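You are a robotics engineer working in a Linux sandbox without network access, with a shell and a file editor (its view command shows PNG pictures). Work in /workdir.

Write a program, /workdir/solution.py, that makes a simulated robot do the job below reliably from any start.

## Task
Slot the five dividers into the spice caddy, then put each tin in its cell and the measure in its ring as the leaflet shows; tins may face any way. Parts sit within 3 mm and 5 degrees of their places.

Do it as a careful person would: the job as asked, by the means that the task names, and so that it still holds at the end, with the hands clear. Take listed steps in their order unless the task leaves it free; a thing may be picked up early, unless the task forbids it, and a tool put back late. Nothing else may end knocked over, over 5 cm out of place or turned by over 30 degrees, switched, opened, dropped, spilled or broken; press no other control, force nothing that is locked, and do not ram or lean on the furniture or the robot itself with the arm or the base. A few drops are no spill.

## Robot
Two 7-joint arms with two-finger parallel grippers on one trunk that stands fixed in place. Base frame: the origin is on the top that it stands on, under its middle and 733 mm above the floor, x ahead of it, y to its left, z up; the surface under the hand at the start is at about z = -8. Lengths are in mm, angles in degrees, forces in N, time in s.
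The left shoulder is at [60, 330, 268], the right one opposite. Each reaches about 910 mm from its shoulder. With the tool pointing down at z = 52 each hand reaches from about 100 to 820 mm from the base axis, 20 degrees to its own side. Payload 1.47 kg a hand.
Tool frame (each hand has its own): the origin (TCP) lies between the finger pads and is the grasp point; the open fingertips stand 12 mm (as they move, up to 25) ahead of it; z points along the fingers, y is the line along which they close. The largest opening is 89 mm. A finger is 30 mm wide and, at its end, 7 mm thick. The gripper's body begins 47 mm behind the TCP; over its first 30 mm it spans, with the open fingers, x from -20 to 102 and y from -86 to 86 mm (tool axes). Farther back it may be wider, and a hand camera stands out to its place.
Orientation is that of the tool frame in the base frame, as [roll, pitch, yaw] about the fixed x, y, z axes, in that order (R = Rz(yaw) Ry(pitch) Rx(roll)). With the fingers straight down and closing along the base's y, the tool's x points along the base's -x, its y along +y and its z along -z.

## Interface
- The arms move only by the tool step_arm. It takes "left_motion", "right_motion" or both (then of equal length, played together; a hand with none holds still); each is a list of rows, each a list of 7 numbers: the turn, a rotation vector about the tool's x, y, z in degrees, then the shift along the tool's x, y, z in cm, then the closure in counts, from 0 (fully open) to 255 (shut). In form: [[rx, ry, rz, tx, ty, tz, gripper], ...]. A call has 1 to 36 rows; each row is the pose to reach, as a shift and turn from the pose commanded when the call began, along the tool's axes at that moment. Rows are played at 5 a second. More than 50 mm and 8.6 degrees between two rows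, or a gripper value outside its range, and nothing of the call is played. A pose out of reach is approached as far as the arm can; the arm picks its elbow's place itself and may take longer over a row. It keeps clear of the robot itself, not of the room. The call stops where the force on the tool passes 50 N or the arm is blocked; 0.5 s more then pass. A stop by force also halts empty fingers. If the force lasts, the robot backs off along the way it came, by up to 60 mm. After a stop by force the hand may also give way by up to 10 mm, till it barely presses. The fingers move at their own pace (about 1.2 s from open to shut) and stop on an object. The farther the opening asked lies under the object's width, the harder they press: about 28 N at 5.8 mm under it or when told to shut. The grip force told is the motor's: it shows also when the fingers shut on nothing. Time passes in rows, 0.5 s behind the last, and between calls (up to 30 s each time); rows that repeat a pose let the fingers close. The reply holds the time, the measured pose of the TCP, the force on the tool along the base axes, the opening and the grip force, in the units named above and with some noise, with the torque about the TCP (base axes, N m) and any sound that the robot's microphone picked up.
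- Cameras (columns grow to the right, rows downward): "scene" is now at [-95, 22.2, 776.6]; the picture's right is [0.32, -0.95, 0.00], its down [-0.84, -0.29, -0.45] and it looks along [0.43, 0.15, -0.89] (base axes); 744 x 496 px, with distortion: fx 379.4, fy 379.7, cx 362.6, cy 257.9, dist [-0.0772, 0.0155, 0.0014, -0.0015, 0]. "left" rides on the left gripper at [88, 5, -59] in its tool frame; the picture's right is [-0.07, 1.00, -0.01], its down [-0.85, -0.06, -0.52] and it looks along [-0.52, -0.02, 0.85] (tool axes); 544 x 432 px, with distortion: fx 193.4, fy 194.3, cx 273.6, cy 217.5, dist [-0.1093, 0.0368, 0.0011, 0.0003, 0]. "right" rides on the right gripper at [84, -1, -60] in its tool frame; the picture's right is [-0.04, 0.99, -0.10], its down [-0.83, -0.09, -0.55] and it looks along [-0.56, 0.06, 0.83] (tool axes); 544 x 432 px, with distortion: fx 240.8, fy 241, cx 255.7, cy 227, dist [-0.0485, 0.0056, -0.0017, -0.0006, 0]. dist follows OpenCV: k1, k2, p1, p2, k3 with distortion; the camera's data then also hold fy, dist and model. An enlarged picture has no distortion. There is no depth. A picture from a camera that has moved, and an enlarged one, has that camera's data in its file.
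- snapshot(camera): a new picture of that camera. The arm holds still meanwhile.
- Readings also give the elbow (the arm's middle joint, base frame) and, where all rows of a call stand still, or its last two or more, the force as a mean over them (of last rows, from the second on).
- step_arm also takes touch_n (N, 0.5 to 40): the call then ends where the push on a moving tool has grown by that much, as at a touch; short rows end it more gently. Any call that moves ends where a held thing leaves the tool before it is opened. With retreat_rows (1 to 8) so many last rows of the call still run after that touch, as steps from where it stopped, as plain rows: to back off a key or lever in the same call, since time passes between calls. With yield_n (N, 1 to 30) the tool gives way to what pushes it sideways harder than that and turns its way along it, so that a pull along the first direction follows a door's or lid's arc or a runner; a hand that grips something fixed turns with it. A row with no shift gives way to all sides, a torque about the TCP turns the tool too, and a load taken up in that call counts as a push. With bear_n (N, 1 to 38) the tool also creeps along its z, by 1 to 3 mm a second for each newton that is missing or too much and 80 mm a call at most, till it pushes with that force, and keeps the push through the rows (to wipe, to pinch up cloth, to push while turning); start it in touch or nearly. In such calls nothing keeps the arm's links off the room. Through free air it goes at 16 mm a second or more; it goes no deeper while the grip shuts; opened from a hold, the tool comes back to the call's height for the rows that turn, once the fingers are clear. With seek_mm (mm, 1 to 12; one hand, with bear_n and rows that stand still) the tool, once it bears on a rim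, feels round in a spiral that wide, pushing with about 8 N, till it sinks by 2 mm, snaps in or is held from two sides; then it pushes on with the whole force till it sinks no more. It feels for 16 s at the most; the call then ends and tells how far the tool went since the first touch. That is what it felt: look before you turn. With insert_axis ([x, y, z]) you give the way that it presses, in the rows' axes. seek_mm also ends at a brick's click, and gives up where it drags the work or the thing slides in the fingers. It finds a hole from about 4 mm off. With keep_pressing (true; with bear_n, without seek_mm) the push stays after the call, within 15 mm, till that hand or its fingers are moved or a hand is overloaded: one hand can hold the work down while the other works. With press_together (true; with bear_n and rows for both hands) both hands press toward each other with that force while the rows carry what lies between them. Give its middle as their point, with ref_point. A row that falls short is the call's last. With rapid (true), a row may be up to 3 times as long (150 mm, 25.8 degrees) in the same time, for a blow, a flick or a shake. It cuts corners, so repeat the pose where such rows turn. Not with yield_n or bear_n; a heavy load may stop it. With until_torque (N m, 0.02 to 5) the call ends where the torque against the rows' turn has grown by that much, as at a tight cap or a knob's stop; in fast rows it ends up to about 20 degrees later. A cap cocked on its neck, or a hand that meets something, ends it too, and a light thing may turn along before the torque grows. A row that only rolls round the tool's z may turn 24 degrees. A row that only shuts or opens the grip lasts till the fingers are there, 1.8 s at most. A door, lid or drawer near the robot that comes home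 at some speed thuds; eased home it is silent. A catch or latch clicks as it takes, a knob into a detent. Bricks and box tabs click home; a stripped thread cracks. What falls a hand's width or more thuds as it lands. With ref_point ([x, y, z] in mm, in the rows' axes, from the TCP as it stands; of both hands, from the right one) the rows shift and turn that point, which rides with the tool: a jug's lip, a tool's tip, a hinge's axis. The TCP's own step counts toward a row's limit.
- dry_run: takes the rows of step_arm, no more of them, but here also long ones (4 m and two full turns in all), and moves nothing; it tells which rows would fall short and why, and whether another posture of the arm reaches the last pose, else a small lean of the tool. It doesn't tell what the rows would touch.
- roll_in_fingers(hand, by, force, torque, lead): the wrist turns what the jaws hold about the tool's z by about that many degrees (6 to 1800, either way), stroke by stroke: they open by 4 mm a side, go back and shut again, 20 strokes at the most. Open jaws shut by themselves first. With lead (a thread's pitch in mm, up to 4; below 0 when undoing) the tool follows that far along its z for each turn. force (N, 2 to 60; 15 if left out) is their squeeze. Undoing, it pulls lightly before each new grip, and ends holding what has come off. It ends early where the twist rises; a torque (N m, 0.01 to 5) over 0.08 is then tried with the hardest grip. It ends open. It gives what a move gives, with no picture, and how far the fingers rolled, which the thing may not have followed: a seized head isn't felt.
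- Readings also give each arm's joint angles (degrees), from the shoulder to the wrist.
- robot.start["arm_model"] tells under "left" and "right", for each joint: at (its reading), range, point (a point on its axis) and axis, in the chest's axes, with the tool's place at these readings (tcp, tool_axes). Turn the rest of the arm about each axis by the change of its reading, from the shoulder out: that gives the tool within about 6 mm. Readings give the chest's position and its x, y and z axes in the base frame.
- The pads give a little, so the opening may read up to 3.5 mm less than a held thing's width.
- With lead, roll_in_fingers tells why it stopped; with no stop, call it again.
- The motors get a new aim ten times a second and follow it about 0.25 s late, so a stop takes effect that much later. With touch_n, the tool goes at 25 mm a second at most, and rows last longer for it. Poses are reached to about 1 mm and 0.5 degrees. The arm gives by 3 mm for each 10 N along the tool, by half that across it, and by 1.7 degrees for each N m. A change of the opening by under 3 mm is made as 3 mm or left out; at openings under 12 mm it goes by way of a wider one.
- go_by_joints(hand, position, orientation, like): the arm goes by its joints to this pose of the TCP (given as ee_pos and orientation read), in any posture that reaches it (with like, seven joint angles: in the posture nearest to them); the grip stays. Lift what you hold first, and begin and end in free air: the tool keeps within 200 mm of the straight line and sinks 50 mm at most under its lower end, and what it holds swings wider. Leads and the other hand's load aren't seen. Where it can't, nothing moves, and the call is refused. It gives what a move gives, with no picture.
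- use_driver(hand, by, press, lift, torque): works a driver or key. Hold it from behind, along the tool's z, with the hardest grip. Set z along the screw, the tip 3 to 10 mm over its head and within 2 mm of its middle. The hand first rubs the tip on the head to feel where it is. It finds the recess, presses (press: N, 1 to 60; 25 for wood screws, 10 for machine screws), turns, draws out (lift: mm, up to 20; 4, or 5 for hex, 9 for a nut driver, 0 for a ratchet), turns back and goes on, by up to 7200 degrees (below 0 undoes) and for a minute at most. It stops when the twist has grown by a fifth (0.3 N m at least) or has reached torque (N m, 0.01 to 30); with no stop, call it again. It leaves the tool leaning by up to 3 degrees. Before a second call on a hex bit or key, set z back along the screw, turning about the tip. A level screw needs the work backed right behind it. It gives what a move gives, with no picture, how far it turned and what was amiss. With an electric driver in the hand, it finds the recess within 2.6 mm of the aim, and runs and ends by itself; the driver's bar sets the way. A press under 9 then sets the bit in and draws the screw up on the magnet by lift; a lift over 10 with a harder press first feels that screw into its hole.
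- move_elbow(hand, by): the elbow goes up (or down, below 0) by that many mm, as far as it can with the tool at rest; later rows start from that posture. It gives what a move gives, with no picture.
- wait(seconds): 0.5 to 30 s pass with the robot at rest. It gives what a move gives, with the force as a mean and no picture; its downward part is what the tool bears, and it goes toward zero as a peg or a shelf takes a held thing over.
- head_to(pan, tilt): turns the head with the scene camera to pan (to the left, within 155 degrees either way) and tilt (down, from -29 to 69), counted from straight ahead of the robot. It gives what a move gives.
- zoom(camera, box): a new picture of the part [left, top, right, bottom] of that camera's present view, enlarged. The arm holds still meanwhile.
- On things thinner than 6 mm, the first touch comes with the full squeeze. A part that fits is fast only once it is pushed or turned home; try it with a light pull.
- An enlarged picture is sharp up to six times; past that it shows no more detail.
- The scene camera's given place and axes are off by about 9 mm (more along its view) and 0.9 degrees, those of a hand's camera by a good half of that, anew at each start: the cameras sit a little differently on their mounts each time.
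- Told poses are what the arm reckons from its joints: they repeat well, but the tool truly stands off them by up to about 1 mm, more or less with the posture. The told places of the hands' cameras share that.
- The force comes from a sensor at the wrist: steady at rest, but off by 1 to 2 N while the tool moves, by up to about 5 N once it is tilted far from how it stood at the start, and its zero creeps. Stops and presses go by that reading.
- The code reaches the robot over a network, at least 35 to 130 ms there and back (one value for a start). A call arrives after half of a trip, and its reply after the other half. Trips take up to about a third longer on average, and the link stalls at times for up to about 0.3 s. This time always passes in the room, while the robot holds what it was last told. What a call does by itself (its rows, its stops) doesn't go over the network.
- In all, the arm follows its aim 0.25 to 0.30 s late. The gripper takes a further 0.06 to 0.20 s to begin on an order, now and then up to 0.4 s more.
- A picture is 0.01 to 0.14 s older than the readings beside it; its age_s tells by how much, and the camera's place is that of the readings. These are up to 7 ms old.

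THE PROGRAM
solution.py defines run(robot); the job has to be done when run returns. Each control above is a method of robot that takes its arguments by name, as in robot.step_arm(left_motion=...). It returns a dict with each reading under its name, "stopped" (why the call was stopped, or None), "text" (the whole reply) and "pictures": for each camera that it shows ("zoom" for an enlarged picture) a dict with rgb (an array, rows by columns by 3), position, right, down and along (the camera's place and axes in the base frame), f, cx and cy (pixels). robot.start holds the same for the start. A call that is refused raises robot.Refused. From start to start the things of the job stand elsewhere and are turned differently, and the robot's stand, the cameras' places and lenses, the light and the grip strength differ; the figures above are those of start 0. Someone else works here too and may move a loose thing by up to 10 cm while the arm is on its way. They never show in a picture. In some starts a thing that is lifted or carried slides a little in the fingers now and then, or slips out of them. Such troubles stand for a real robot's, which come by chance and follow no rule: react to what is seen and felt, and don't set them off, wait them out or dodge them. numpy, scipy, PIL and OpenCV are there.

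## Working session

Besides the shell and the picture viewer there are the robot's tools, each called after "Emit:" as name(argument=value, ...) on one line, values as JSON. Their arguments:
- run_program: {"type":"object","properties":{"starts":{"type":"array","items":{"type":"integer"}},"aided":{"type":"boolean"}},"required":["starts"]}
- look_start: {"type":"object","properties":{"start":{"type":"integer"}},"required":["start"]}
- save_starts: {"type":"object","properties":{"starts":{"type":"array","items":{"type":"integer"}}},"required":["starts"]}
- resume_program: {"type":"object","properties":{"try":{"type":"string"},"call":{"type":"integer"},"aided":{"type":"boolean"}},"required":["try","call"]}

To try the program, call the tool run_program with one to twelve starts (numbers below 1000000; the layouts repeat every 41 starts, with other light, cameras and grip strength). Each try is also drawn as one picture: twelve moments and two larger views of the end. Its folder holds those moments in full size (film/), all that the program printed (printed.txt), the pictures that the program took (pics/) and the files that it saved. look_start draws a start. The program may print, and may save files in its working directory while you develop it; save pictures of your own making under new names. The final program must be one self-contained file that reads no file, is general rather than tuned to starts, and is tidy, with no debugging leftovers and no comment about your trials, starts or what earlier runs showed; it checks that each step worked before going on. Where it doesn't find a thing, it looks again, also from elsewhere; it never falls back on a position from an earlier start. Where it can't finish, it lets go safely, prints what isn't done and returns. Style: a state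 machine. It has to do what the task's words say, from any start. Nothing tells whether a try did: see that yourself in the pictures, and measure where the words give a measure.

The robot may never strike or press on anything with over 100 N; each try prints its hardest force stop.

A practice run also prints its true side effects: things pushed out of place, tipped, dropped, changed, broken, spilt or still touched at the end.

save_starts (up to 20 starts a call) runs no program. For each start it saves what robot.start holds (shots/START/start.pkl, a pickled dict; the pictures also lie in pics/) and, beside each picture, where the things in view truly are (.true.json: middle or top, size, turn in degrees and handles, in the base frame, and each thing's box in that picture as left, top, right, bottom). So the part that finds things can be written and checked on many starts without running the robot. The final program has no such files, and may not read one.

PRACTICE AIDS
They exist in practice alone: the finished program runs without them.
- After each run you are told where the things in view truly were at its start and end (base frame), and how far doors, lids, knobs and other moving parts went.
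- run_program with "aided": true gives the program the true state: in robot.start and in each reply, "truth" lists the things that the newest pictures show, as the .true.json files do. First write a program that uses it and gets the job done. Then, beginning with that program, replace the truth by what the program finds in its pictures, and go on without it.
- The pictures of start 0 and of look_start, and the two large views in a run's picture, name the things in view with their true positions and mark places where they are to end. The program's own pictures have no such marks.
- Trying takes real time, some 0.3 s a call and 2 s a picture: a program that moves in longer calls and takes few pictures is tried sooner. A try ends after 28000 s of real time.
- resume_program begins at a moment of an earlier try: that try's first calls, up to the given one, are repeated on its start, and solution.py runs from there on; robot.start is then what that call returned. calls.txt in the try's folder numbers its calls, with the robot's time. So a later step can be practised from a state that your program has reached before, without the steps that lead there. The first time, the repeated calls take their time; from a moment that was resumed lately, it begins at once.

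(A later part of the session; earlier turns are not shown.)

```bash
cd /workdir && cat src/50_room.py src/80_job.py; for f in build harness lib ed v x_survey; do echo "#### $f"; cat dev/$f.py; done
```

```text
# ---------------------------------------------------------------- moving about the room

CARRY_HEIGHT = 85.0
SURVEY_HEIGHT = 380.0


def column(foot, radius, height):
    return (at_height(foot, 0) + radius * spokes(36) + np.arange(0, height, 12)[:, None, None] * UP).reshape(-1, 3)


class Room:
    """What stands where, and how an arm gets about in it. One arm works while the other is parked."""

    def __init__(self, robot):
        self.arms = [Arm(robot, side) for side in ("left", "right")]
        self.working = None
        self.caddy = self.leaflet = None
        self.parts = []
        feet = [at_height(arm.kinematics.shoulder, 0) for arm in self.arms]
        self.stand = [column(foot, 64, 340) for foot in feet]
        if "head pan, tilt" in robot.start:
            self.stand += [column([-20, 0, 0], 60, 30), column([-20, 0, 0], 40, 600)]

    @property
    def table(self):
        return self.caddy.place[2] - Caddy.HEIGHT * self.caddy.scale

    def tall_things(self):
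        """Points on the robot's stand, on the leaflet, and on a fence along the back of the work top."""
        if self.leaflet is None:
            return np.concatenate(self.stand)
        fence = self.leaflet.world(box_surface((-900, 160, 110), (900, 180, 190), 20))
        return np.concatenate(self.stand + [self.leaflet.surface(), fence])

    def low_things(self, near, but=None):
        things = [self.caddy] + [p for p in self.parts if p is not but and apart(p.place, near) < 300]
        return np.concatenate([thing.surface() for thing in things])

    def leeway(self, arm, joints, boxes):
        """For each posture, how far the arm stays from the tall things."""
        points = self.tall_things()
        middles, radii = arm.kinematics.balls(joints)
        gaps = cKDTree(points).query(middles)[0]
        if self.caddy:
            gaps = np.minimum(gaps, middles[..., 2] - self.table - 50)
        return np.minimum(clearance(arm.kinematics.poses(joints), boxes, points), (gaps - radii).min(1))

    def headroom(self, poses, boxes):
        """How far each pose stays above the height at which things are carried."""
        floor = self.table + CARRY_HEIGHT if self.leaflet else SURVEY_HEIGHT - 80
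        return lowest(poses, boxes) - floor

    def routes(self, arm, goal):
        start, goal = arm.aim, arm.unwound(goal)
        yield [goal]
        top = max(start[2], goal[2])
        sideways = heading(bearing(goal - start) + 90)
        for rise in (15, 50, 110, 190, 280):
            up, over = at_height(start, top + rise), at_height(goal, top + rise)
            middles = [shifted((up + over) / 2, bow * sideways) for bow in (0, 70, -70, 160, -160, 280, -280)]
            yield from ([middle, goal] for middle in middles + [up, over])
            yield [up, over, goal]
            for middle in middles:
                yield from ([up, middle, goal], [middle, over, goal], [up, middle, over, goal])

    def travel(self, arm, goal):
        """Takes the arm to a pose above the work, by the first route that is clear."""
        if self.working not in (None, arm):
            self.park(self.working)
        self.working = arm
        boxes, refusals = arm.boxes(), 0
        ends = np.r_[[arm.joints], arm.kinematics.solve([goal])[0]]
        gap = min(self.leeway(arm, ends, boxes).min() - 2, 18)
        dip = min(self.headroom(arm.kinematics.poses(ends), boxes).min(), 0) - 6
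        for route in self.routes(arm, goal):
            postures, reached = arm.kinematics.solve(route)
            swept = subdivide(arm.joints, postures, 2, 10)
            if (reached.all() and self.headroom(arm.kinematics.poses(swept), boxes).min() > dip
                    and self.leeway(arm, swept, boxes).min() > gap):
                if len(route) > 1: log("  route", np.array(route))  #dbg
                try:
                    for pose, joints in zip(route, postures):
                        arm.swing(pose, joints)
                    return
                except arm.robot.Refused:
                    refusals += 1
                    if refusals > 4:
                        break
        raise Trouble(f"the {arm.side} arm has no clear way to where it is needed")

    def parking_pose(self, arm):
        shoulder = arm.kinematics.shoulder
        yaw = np.sign(shoulder[1]) * 45
        return make_pose(at_height(shoulder + 380 * heading(yaw), SURVEY_HEIGHT), yaw, 10)

    def park(self, arm):
        self.working = arm
        self.travel(arm, self.parking_pose(arm))
        self.working = None

    def usable(self, arm, poses, boxes, gap=22.0):
        """Which of the poses the arm can take with that much leeway."""
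        joints, good = arm.kinematics.solve(poses)
        good &= np.abs(joints[:, 6]) < TWIST_LIMIT
        if good.any():
            good[good] = self.leeway(arm, joints[good], boxes) > gap
        return good

    def travel_to_any(self, arm, poses):
        """Goes to the first of the poses that is clear above the work. Returns whether there was one."""
        poses, boxes = np.asarray(poses), arm.boxes()
        poses = poses[self.usable(arm, poses, boxes) & (self.headroom(poses, boxes) > 0)]
        if len(poses):
            self.travel(arm, poses[0])
        return len(poses) > 0

    def watch(self, arm, place, points):
        """A picture of the points from about that place, or None if the camera can't be got there."""
        inward = -heading(arm.outward(place))
        poses, costs = [], []
        for back, rise, twist, tilt in itertools.product((0, 90, -90), (0, 90), range(-120, 121, 30), (5, 25, 45)):
            pose = arm.camera_pose(place + back * inward + rise * UP, arm.outward(place) + twist, tilt)
            hidden = 1 - arm.camera_at(pose).sample(points)[1].mean()
            turn = np.abs(arm.unwound(pose) - arm.aim)[3:].sum()
            poses.append(pose)
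            costs.append(hidden + (abs(back) + rise) / 300 + (turn + abs(twist)) / 1000)
        if not self.travel_to_any(arm, np.array(poses)[np.argsort(costs)]):
            return None
        return self.look(arm, points)

    def look(self, arm, points=None):
        """A picture in which whatever the robot's stand covers is masked."""
        view = arm.look(points)
        for post in self.stand[:2]:
            for rings in np.array_split(post, 7):
                if np.min((rings - view.place) @ view.axes[:, 2]) > 20:
                    view.hide(rings - (rings - rings.mean(0)) * [0.25, 0.25, -0.4])
        return view

    def nearest_arm(self, point):
        return min(self.arms, key=lambda arm: apart(arm.kinematics.shoulder, point))


# ---------------------------------------------------------------- the state machine

class Job:
    """Each state is a method that does one step, checks it and returns the next state."""

    def __init__(self, robot):
        self.robot, self.room = robot, Room(robot)

    def stand_ready(self):
        for arm in self.room.arms:
            arm.move(at_height(arm.aim, SURVEY_HEIGHT))
            pose = self.room.parking_pose(arm)
            arm.swing(pose, arm.kinematics.solve([pose])[0][0])
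        return self.find_work

    def find_work(self):
        room, views = self.room, []
        for places in (((510, 330), (570, 60), (360, -30)), ((700, 250), (450, -150), (400, 650))):
            for arm in room.arms:
                for x, y in places:
                    place = np.array([x, y * np.sign(arm.kinematics.shoulder[1]), SURVEY_HEIGHT + 70])
                    if room.travel_to_any(arm, [arm.camera_pose(place, arm.outward(place) / 2, 22)]):
                        views.append(room.look(arm))
            middle = np.array([480.0, 0, 0])
            caddy = find_caddy(views, at_height(middle, find_table(views, middle) + 24), (450, 600))
            caddy, share = caddy.fitted(views, [20, 20, 20, 0, 0, 5, 4], (16, 10, 6))
            log("caddy", caddy.place, caddy.yaw, caddy.scale, share)  #dbg
            leaflet = find_leaflet(views, caddy, caddy.place[2] - Caddy.HEIGHT)
            if share > 0.2 and leaflet:
                room.caddy, self.overviews = caddy, views
                room.leaflet, _ = leaflet.fitted(list(filter(leaflet.faces, views)), [20, 20, 5, 0, 0, 5], (16, 10, 6))
                return self.calibrate
        raise Trouble("the caddy or its leaflet is not to be seen")

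    def calibrate(self):
        """Measures the caddy from all round, which also tells how each camera sits on its hand."""
        room, fits = self.room, []
        for arm in room.arms[::-1]:
            caddy, views = room.caddy, []
            outward = arm.outward(caddy.place)
            for twist, tilt, height in ((-115, 25, 200), (-60, 0, 190), (0, 35, 330), (0, 5, 180),
                                        (60, 35, 220), (115, 5, 200)):
                yaw = outward + twist
                place = caddy.place + height * UP + 3 * (30 - tilt) * heading(yaw)
                ways = sorted(itertools.product((0, 50, 100, 170, -60, -120), (0, 40, 80, 140, 200)), key=norm)
                if room.travel_to_any(arm, [arm.camera_pose(place - back * heading(outward) + rise * UP, yaw, tilt)
                                            for back, rise in ways]):
                    views.append(room.look(arm, caddy.corners(15)))
            caddy, share = caddy.fitted(views, [20, 20, 20, 0, 0, 5, 6, 5, 5, 5, 0.6, 0.6, 0.6], (16, 10, 5, 2.5, 1.5))
            log("calibrated", arm.side, len(views), caddy.place, caddy.yaw, caddy.scale * 100, share, views[0].mount)  #dbg
            if len(views) < 3 or share < 0.6:
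                raise Trouble("the caddy could not be measured")
            arm.mount, room.caddy = views[0].mount, with_ring_placed(caddy, views)
        return self.read_leaflet

    def read_leaflet(self):
        room = self.room
        panel = room.leaflet.sheet((135, 50), (85, 65), 10)
        place = panel.middle + room.leaflet.axes @ [0, -190, 230]
        view = room.watch(room.working, place, panel.points)


#### build
import glob,sys
s=''.join(open(f).read() for f in sorted(glob.glob('/workdir/src/*.py')))
if 'final' in sys.argv: s=''.join(l for l in s.splitlines(True) if '#dbg' not in l).rstrip()+'\n'
else: s+=''.join(open(f).read() for f in sys.argv[1:])+open('/workdir/dev/harness.py').read()
compile(s,'solution.py','exec')
open('/workdir/solution.py','w').write(s); print(len(s.splitlines()),'lines')
#### harness


# ---- development harness
import pickle as _pickle, os as _os, sys as _sys, traceback as _tb
np.set_printoptions(precision=2, suppress=True, linewidth=220)
_LOG = open("log.txt", "w", buffering=1); _N = [0, 0.0]
def log(*a):
    print(f"[{_N[0]} {_N[1]:.0f}s]", *[round(float(x), 2) if isinstance(x, (float, np.floating)) else x for x in a], file=_LOG)
class _Recorder:
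    def __init__(s, robot):
        s._r = robot; s.start = robot.start; s.Refused = robot.Refused; s._f = open("rec.pkl", "wb"); s._dump("start", {}, robot.start); s._truth = {}; s._watch(robot.start)
    def _dump(s, name, kw, r):
        if isinstance(r, dict):
            r = dict(r); r["pictures"] = {k: {a: (b if a != "rgb" else int(b.astype("int64").sum())) for a, b in p.items()} for k, p in r.get("pictures", {}).items()}
        _pickle.dump((name, kw, r), s._f); s._f.flush()
    def _watch(s, r):
        if r.get("truth"): s.truth = r["truth"]
    def __getattr__(s, name):
        f = getattr(s._r, name)
        def call(**kw):
            try: r = f(**kw)
            except s.Refused as e:
                s._dump(name, kw, str(e)); log("REFUSED", name, e); raise
            _N[0] += 1; _N[1] = r.get("t", _N[1]); s._dump(name, kw, r); s._watch(r)
            if name == "dry_run" and "fall short" in r["text"]: log("  dry:", r["text"][:300])
            for k in r:
                if "sound" in k or "hear" in k: log("  SOUND", k, r[k])
            return r
        return call
_run = run
def run(robot):
    t0 = _os.times()
    try: _run(_Recorder(robot))
    except Exception:
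        log(_tb.format_exc()); print("CRASH", _tb.format_exc()[-300:])
    t1 = _os.times(); log("real", t1.elapsed - t0.elapsed, "cpu", t1.user - t0.user)
#### lib
import sys,glob,json,pickle,os,time
sys.path.insert(0,'/workdir/dev')
from mont import mont
from PIL import Image
for _f in sorted(glob.glob('/workdir/src/*.py')): exec(compile(open(_f).read(),_f,'exec'))
np.set_printoptions(precision=2,suppress=True,linewidth=200)
def log(*a): print(*a)
def loadpic(f):
    d=json.load(open(f[:-4]+'.json')); d['rgb']=np.array(Image.open(f).convert('RGB')); return d
def show(ims,n=3,f='/tmp/m.png'):
    o=[]
    for i in ims:
        i=np.asarray(i)
        if i.ndim==2: i=np.dstack([(i-i.min())/(np.ptp(i.astype(float))+1e-9)*255]*3) if i.dtype!=bool else np.dstack([i*255]*3)
        o.append(np.clip(i,0,255).astype('u1'))
    Image.fromarray(mont(o,n)).save(f)
def draw(view,pts,im=None,col=(255,0,0),sc=1,r=0):
    if im is None:
        im=cv2.resize(view.rgb*(0.6+0.4*view.free[...,None]),None,fx=sc,fy=sc,interpolation=cv2.INTER_CUBIC).clip(0,255).astype('u1')
    for p in view.project(np.reshape(pts,(-1,3))):
        p=(p+.5)*sc-.5
        if np.abs(p).max()<1e4: cv2.circle(im,(int(round(p[0])),int(round(p[1]))),r,col,-1)
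    return im
def label(im,t,pos=(3,14),col=(255,0,0),s=.5):
    im=np.ascontiguousarray(np.clip(im,0,255).astype('u1')); cv2.putText(im,str(t),(int(pos[0]),int(pos[1])),0,s,col,1); return im
def record(run):
    """list of (name,kw,reply) with rgb file names filled in"""
    run=run if '/' in run else '/workdir/runs/'+run
    f=open(run+'/rec.pkl','rb'); R=[]
    while True:
        try: R.append(pickle.load(f))
        except EOFError: break
    files=sorted(glob.glob(run+'/pics/*.png'),key=lambda x:int(os.path.basename(x).split('_')[0]))
    by={}
    for x in files: by.setdefault(os.path.basename(x)[:-4].split('_')[1],[]).append(x)
    need={}
    for n,kw,r in R:
        if isinstance(r,dict):
            for k,p in r['pictures'].items(): need.setdefault(k,[]).append(p)
    for k in need:
        if len(need[k])!=len(by.get(k,[])): print('pic count',k,len(need[k]),len(by.get(k,[])))
        for p,x in zip(need[k][::-1],by.get(k,[])[::-1]): p['file']=x
    return R
def full(r):
    r=dict(r); r['pictures']={k:dict(p,rgb=np.array(Image.open(p['file']).convert('RGB'))) for k,p in r['pictures'].items()}
    return r
def truth(s):
    th={}
    for k in (s%41,s%41+41):
      for c in ['scene','left','right']:
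        f=f'/workdir/shots/{k}/pics/000_{c}.true.json'
        if os.path.exists(f):
            for t in json.load(open(f))['things']:
                if not any(u['name']==t['name'] and apart(u['centre'],t['centre'])<5 for u in th.values()): th[len(th)]=t
    return list(th.values())
class Fake:
    class Refused(Exception): pass
def views_of(run,mounts=None):
    """arms and the hand views of a recorded run; each view has .side .pose .call .opening"""
    R=record(run); r=Fake(); r.start=full(R[0][2]); arms={s:Arm(r,s) for s in('left','right')}; V=[]; n=0
    for name,kw,rep in R[1:]:
        if not isinstance(rep,dict): continue
        n+=1
        for s,a in arms.items():
            if s+'_ee_pos' in rep: a.read(rep)
        if name in('snapshot','zoom') and kw['camera'] in arms:
            a=arms[kw['camera']]; V.append(Lazy(a,rep,n,name))
    return arms,V
class Lazy:
    def __init__(s,a,rep,n,name): s.arm=a; s.side=a.side; s.pose=a.pose.copy(); s.opening=a.opening; s.rep=rep; s.call=n; s.name=name
    def __call__(s):
        a=s.arm; p=list(full(s.rep)['pictures'].values())[0]; a.pose,a.opening=s.pose,s.opening
        a.robot.snapshot=lambda camera:{'pictures':{camera:p}}
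        v=a.look(); v.call=s.call; v.side=s.side; v.pose=s.pose; return v
def true_caddy(s):
    t=[t for t in truth(s) if t['name'].startswith('bamboo')][0]; k=t['size'][0]/300
    return at_height(t['centre']-20*k*heading(t['yaw']),t['foot_top_z'][1]),t['yaw'],k,t['foot_top_z'][0]
S7=[1,3,4,8,10,13,16,22,28,29,30,37]
import re
def calibrated(run):
    arms,L=views_of(run); cad={}
    for l in open(f'/workdir/runs/{run}/log.txt'):
        if '] calibrated' in l:
            side=l.split()[3]; n=[float(x) for x in re.findall(r'-?\d+\.?\d*',l.split(side)[1])]
            arms[side].mount=np.array(n[-6:]); cad[side]=Caddy(n[1:4],turn_by(UP*n[4]),n[5]/100)
    return arms,{l.call:l for l in L},cad
def grid(im,n):
    im=im.copy(); im[::n,::4]=(0,0,255); im[::4,::n]=(0,0,255); return im
def ray(v,px):
    K=np.array([[v.focal[0],0,v.centre[0]],[0,v.focal[1],v.centre[1]],[0,0,1]])
    u=cv2.undistortPoints(np.array([[px]],float),K,v.distortion)[0,0]; return unit(v.axes@np.r_[u,1])
def tri(*a):
    A=np.zeros((3,3));b=np.zeros(3)
    for v,px in a: d=ray(v,px); M=np.eye(3)-np.outer(d,d); A+=M; b+=M@v.place
    return np.linalg.solve(A,b)
#### ed
"""helpers for editing the sources"""
import re,glob
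def _file(key): return glob.glob(f'/workdir/src/{key}*.py')[0]
def sub(key,a,b):
    f=_file(key); s=open(f).read(); assert s.count(a)==1,(s.count(a),a); open(f,'w').write(s.replace(a,b))
def redef(key,name,text,nth=0):
    """replace def/class `name` (with its body) by text"""
    f=_file(key); L=open(f).read().split('\n')
    i=[k for k,l in enumerate(L) if re.match(rf'\s*(def|class) {name}\b',l)][nth]
    ind=len(L[i])-len(L[i].lstrip()); j=i+1
    while j<len(L) and (not L[j].strip() or len(L[j])-len(L[j].lstrip())>ind): j+=1
    while not L[j-1].strip(): j-=1
    if text.strip(): L[i:j]=text.strip('\n').split('\n')
    else: del L[i-1:j+(ind==0)]
    open(f,'w').write('\n'.join(L))
#### v
# python3 dev/v.py ncols scale run:call,call,... ...
exec(open('/workdir/dev/lib.py').read())
n=int(sys.argv[1]); sc=float(sys.argv[2]); ims=[]
for a in sys.argv[3:]:
    run,calls=a.split(':'); arms,L=views_of(run)
    for c in calls.split(','):
        lo,hi=(list(map(int,c.split('-')))*2)[:2]
        for l in L:
            if lo<=l.call<=hi:
                v=l(); im=cv2.resize(v.rgb,None,fx=sc,fy=sc,interpolation=cv2.INTER_AREA if sc<1 else cv2.INTER_CUBIC); ims.append(label(im,f'{run[4:]} {l.call}'))
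show(ims,n)
#### x_survey
def run(robot):
    j=Job(robot); st=j.stand_ready; room=j.room
    while st: log(st.__name__); st=st()
    for sg in sorted((1,-1),key=lambda s:-(room.leaflet.axes[1,0]*s)):
        mid=room.leaflet.world([room.leaflet.local(room.caddy.place)[0]+sg*360,-230,40]); arm=room.nearest_arm(mid)
        pts=Patch(mid,(240,280),40,*room.leaflet.axes.T[:2]).points
        for a,b in((-120*sg,0),(60*sg,110),(60*sg,-130)):
            v=room.watch(arm,mid+room.leaflet.axes@[a,b,340],pts); log('side',sg,arm.side,v and v.place,arm.pose,arm.joints)
        T=robot.truth; T=T['things'] if isinstance(T,dict) else T
        T=[t for t in T if apart(t['centre'],mid)<300 and ('tin' in t['name'] or 'divider' in t['name'])]
        T=sorted(T,key=lambda t:-t['tilt'])
        for t in T[:1]+T[2:5:2]:
            c=at_height(t['centre'],t['foot_top_z'][1]+85)
            if 'tin' in t['name']: P=[make_pose(c,arm.outward(c),k) for k in(0,20,-20)]
            else: P=[make_pose(c+55*heading(t['yaw']+k),t['yaw']+k,0) for k in(0.,180.)]
            if room.travel_to_any(arm,P):
                room.look(arm); room.look(arm,np.array(t['centre'])+box_corners(np.zeros((2,3)),32)); log('close',t)
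```

```bash
cd /workdir && ls runs/009_start10 runs/009_start10/pics | head -80; cat runs/009_start10/log.txt | cut -c1-330; python3 dev/v.py 3 1 009_start10:20-30
```

```text
runs/009_start10:
calls.txt
film
film.png
log.txt
pics
printed.txt
rec.pkl
solution.py

runs/009_start10/pics:
000_left.json
000_left.png
000_right.json
000_right.png
000_scene.json
000_scene.png
008_left.json
008_left.png
010_left.json
010_left.png
013_left.json
013_left.png
016_right.json
016_right.png
019_right.json
019_right.png
021_right.json
021_right.png
024_zoom.json
024_zoom.png
026_zoom.json
026_zoom.png
028_zoom.json
028_zoom.png
031_zoom.json
031_zoom.png
033_zoom.json
033_zoom.png
037_zoom.json
037_zoom.png
040_zoom.json
040_zoom.png
042_zoom.json
042_zoom.png
045_zoom.json
045_zoom.png
047_zoom.json
047_zoom.png
049_zoom.json
049_zoom.png
052_left.json
052_left.png
054_left.json
054_left.png
056_zoom.json
056_zoom.png
059_left.json
059_left.png
060_zoom.json
060_zoom.png
062_left.json
062_left.png
063_zoom.json
063_zoom.png
065_left.json
065_left.png
066_zoom.json
066_zoom.png
070_zoom.json
070_zoom.png
072_zoom.json
072_zoom.png
075_zoom.json
075_zoom.png
077_right.json
077_right.png
078_zoom.json
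078_zoom.png
080_right.json
[0 0s] stand_ready
[4 12s] find_work
[17 26s] caddy [ 582.39  -55.2  -140.89] 77.36 0.96 0.32
[17 26s] leaflet (0.8210851550102234, 82, 210)
[17 26s] calibrate
[27 41s] calibrated right 5 [ 580.41  -55.8  -147.17] 77.38 93.29 0.75 [-5.28 -4.66 -8.41  0.19  0.22  0.17]
[27 41s] ring 112.44
[27 41s] ring 18.86
[38 57s] calibrated left 5 [ 579.33  -54.59 -143.27] 76.74 92.96 0.86 [ 2.43  3.84 -4.03 -0.22 -0.18  0.9 ]
[38 57s] ring 92.96
[38 57s] ring 19.47
[38 57s] read_leaflet
[42 60s] side 1 left [627.32 177.35 185.52] [578.  171.1  88.5  15.2  25.1  -0. ] [ 18.4  16.4  -0.5 127.7 -43.2  19.5  72.1]
[44 62s] side 1 left [544.77 370.04 185.72] [499.8 347.8  88.5  35.1  25.    0.1] [ -0.9   1.3  -1.7 147.2 -53.2  16.5  82.1]
[46 64s] side 1 left [783.57 337.7  185.88] [711.5 302.4 111.9  31.1   4.8   0.1] [ 2.8 39.1  0.6 81.8 -3.9 55.2 36.4]
[49 66s] close {'name': 'oregano tin', 'centre': [554.0, 363.0, -156.0], 'size': [41.0, 41.0, 52.0], 'yaw': -16.0, 'tilt': 89, 'foot_top_z': [-185.0, -127.0]}
[52 68s] close {'name': 'cayenne tin', 'centre': [704.0, 346.0, -150.0], 'size': [41.0, 41.0, 52.0], 'yaw': 93.0, 'tilt': 0, 'foot_top_z': [-176.0, -124.0]}
[55 69s] close {'name': 'fennel tin', 'centre': [619.0, 284.0, -150.0], 'size': [41.0, 41.0, 52.0], 'yaw': 47.0, 'tilt': 0, 'foot_top_z': [-176.0, -124.0]}
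[58 74s] side -1 right [ 571.87 -291.52  189.67] [ 515.7 -268.3   89.1  -26.3   25.1   -0. ] [ -0.1   4.4   8.  143.2 -52.7  18.2  82.6]
[60 76s] side -1 right [ 441.14 -457.43  189.66] [ 398.3 -414.6   89.1  -48.9   25.    -0.1] [-14.6 -15.3   0.7 164.3 -54.8  17.2  86.1]
[62 79s] side -1 right [ 677.78 -492.61  187.23] [ 610.6 -430.9  113.3  -44.9    5.     0.2] [ -9.6  21.7   0.  109.4  -3.9  44.8  38. ]
[65 81s] close {'name': 'long caddy divider', 'centre': [469.0, -449.0, -163.0], 'size': [232.0, 6.0, 26.0], 'yaw': 165.0, 'tilt': 0, 'foot_top_z': [-177.0, -150.0]}
[68 82s] close {'name': 'short caddy divider', 'centre': [491.0, -368.0, -163.0], 'size': [176.0, 6.0, 26.0], 'yaw': 165.0, 'tilt': 0, 'foot_top_z': [-177.0, -150.0]}
[71 84s] close {'name': 'short caddy divider', 'centre': [513.0, -287.0, -163.0], 'size': [176.0, 6.0, 26.0], 'yaw': 165.0, 'tilt': 0, 'foot_top_z': [-177.0, -150.0]}
[71 84s] real 123.68 cpu 4.62
```

View /tmp/m.png

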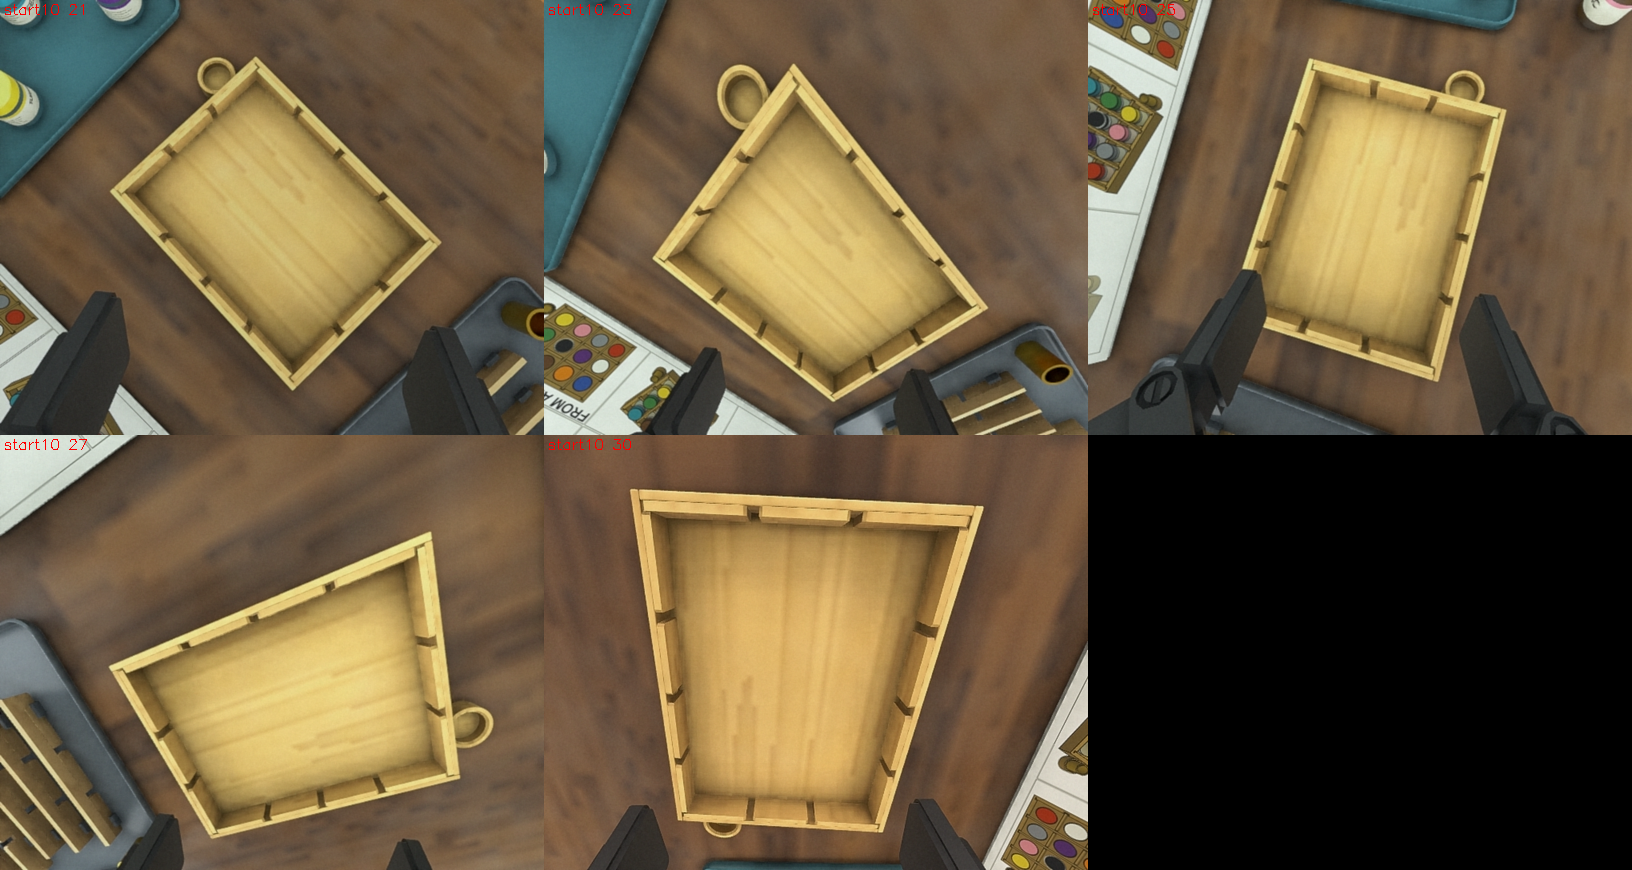

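```bash
cd /workdir && python3 dev/v.py 3 1 009_start10:40,44,48-49,60,64-65,67-68; cp /tmp/m.png /tmp/m1.png; python3 dev/v.py 3 1 009_start13:1-20
```

```text
(no output)
```

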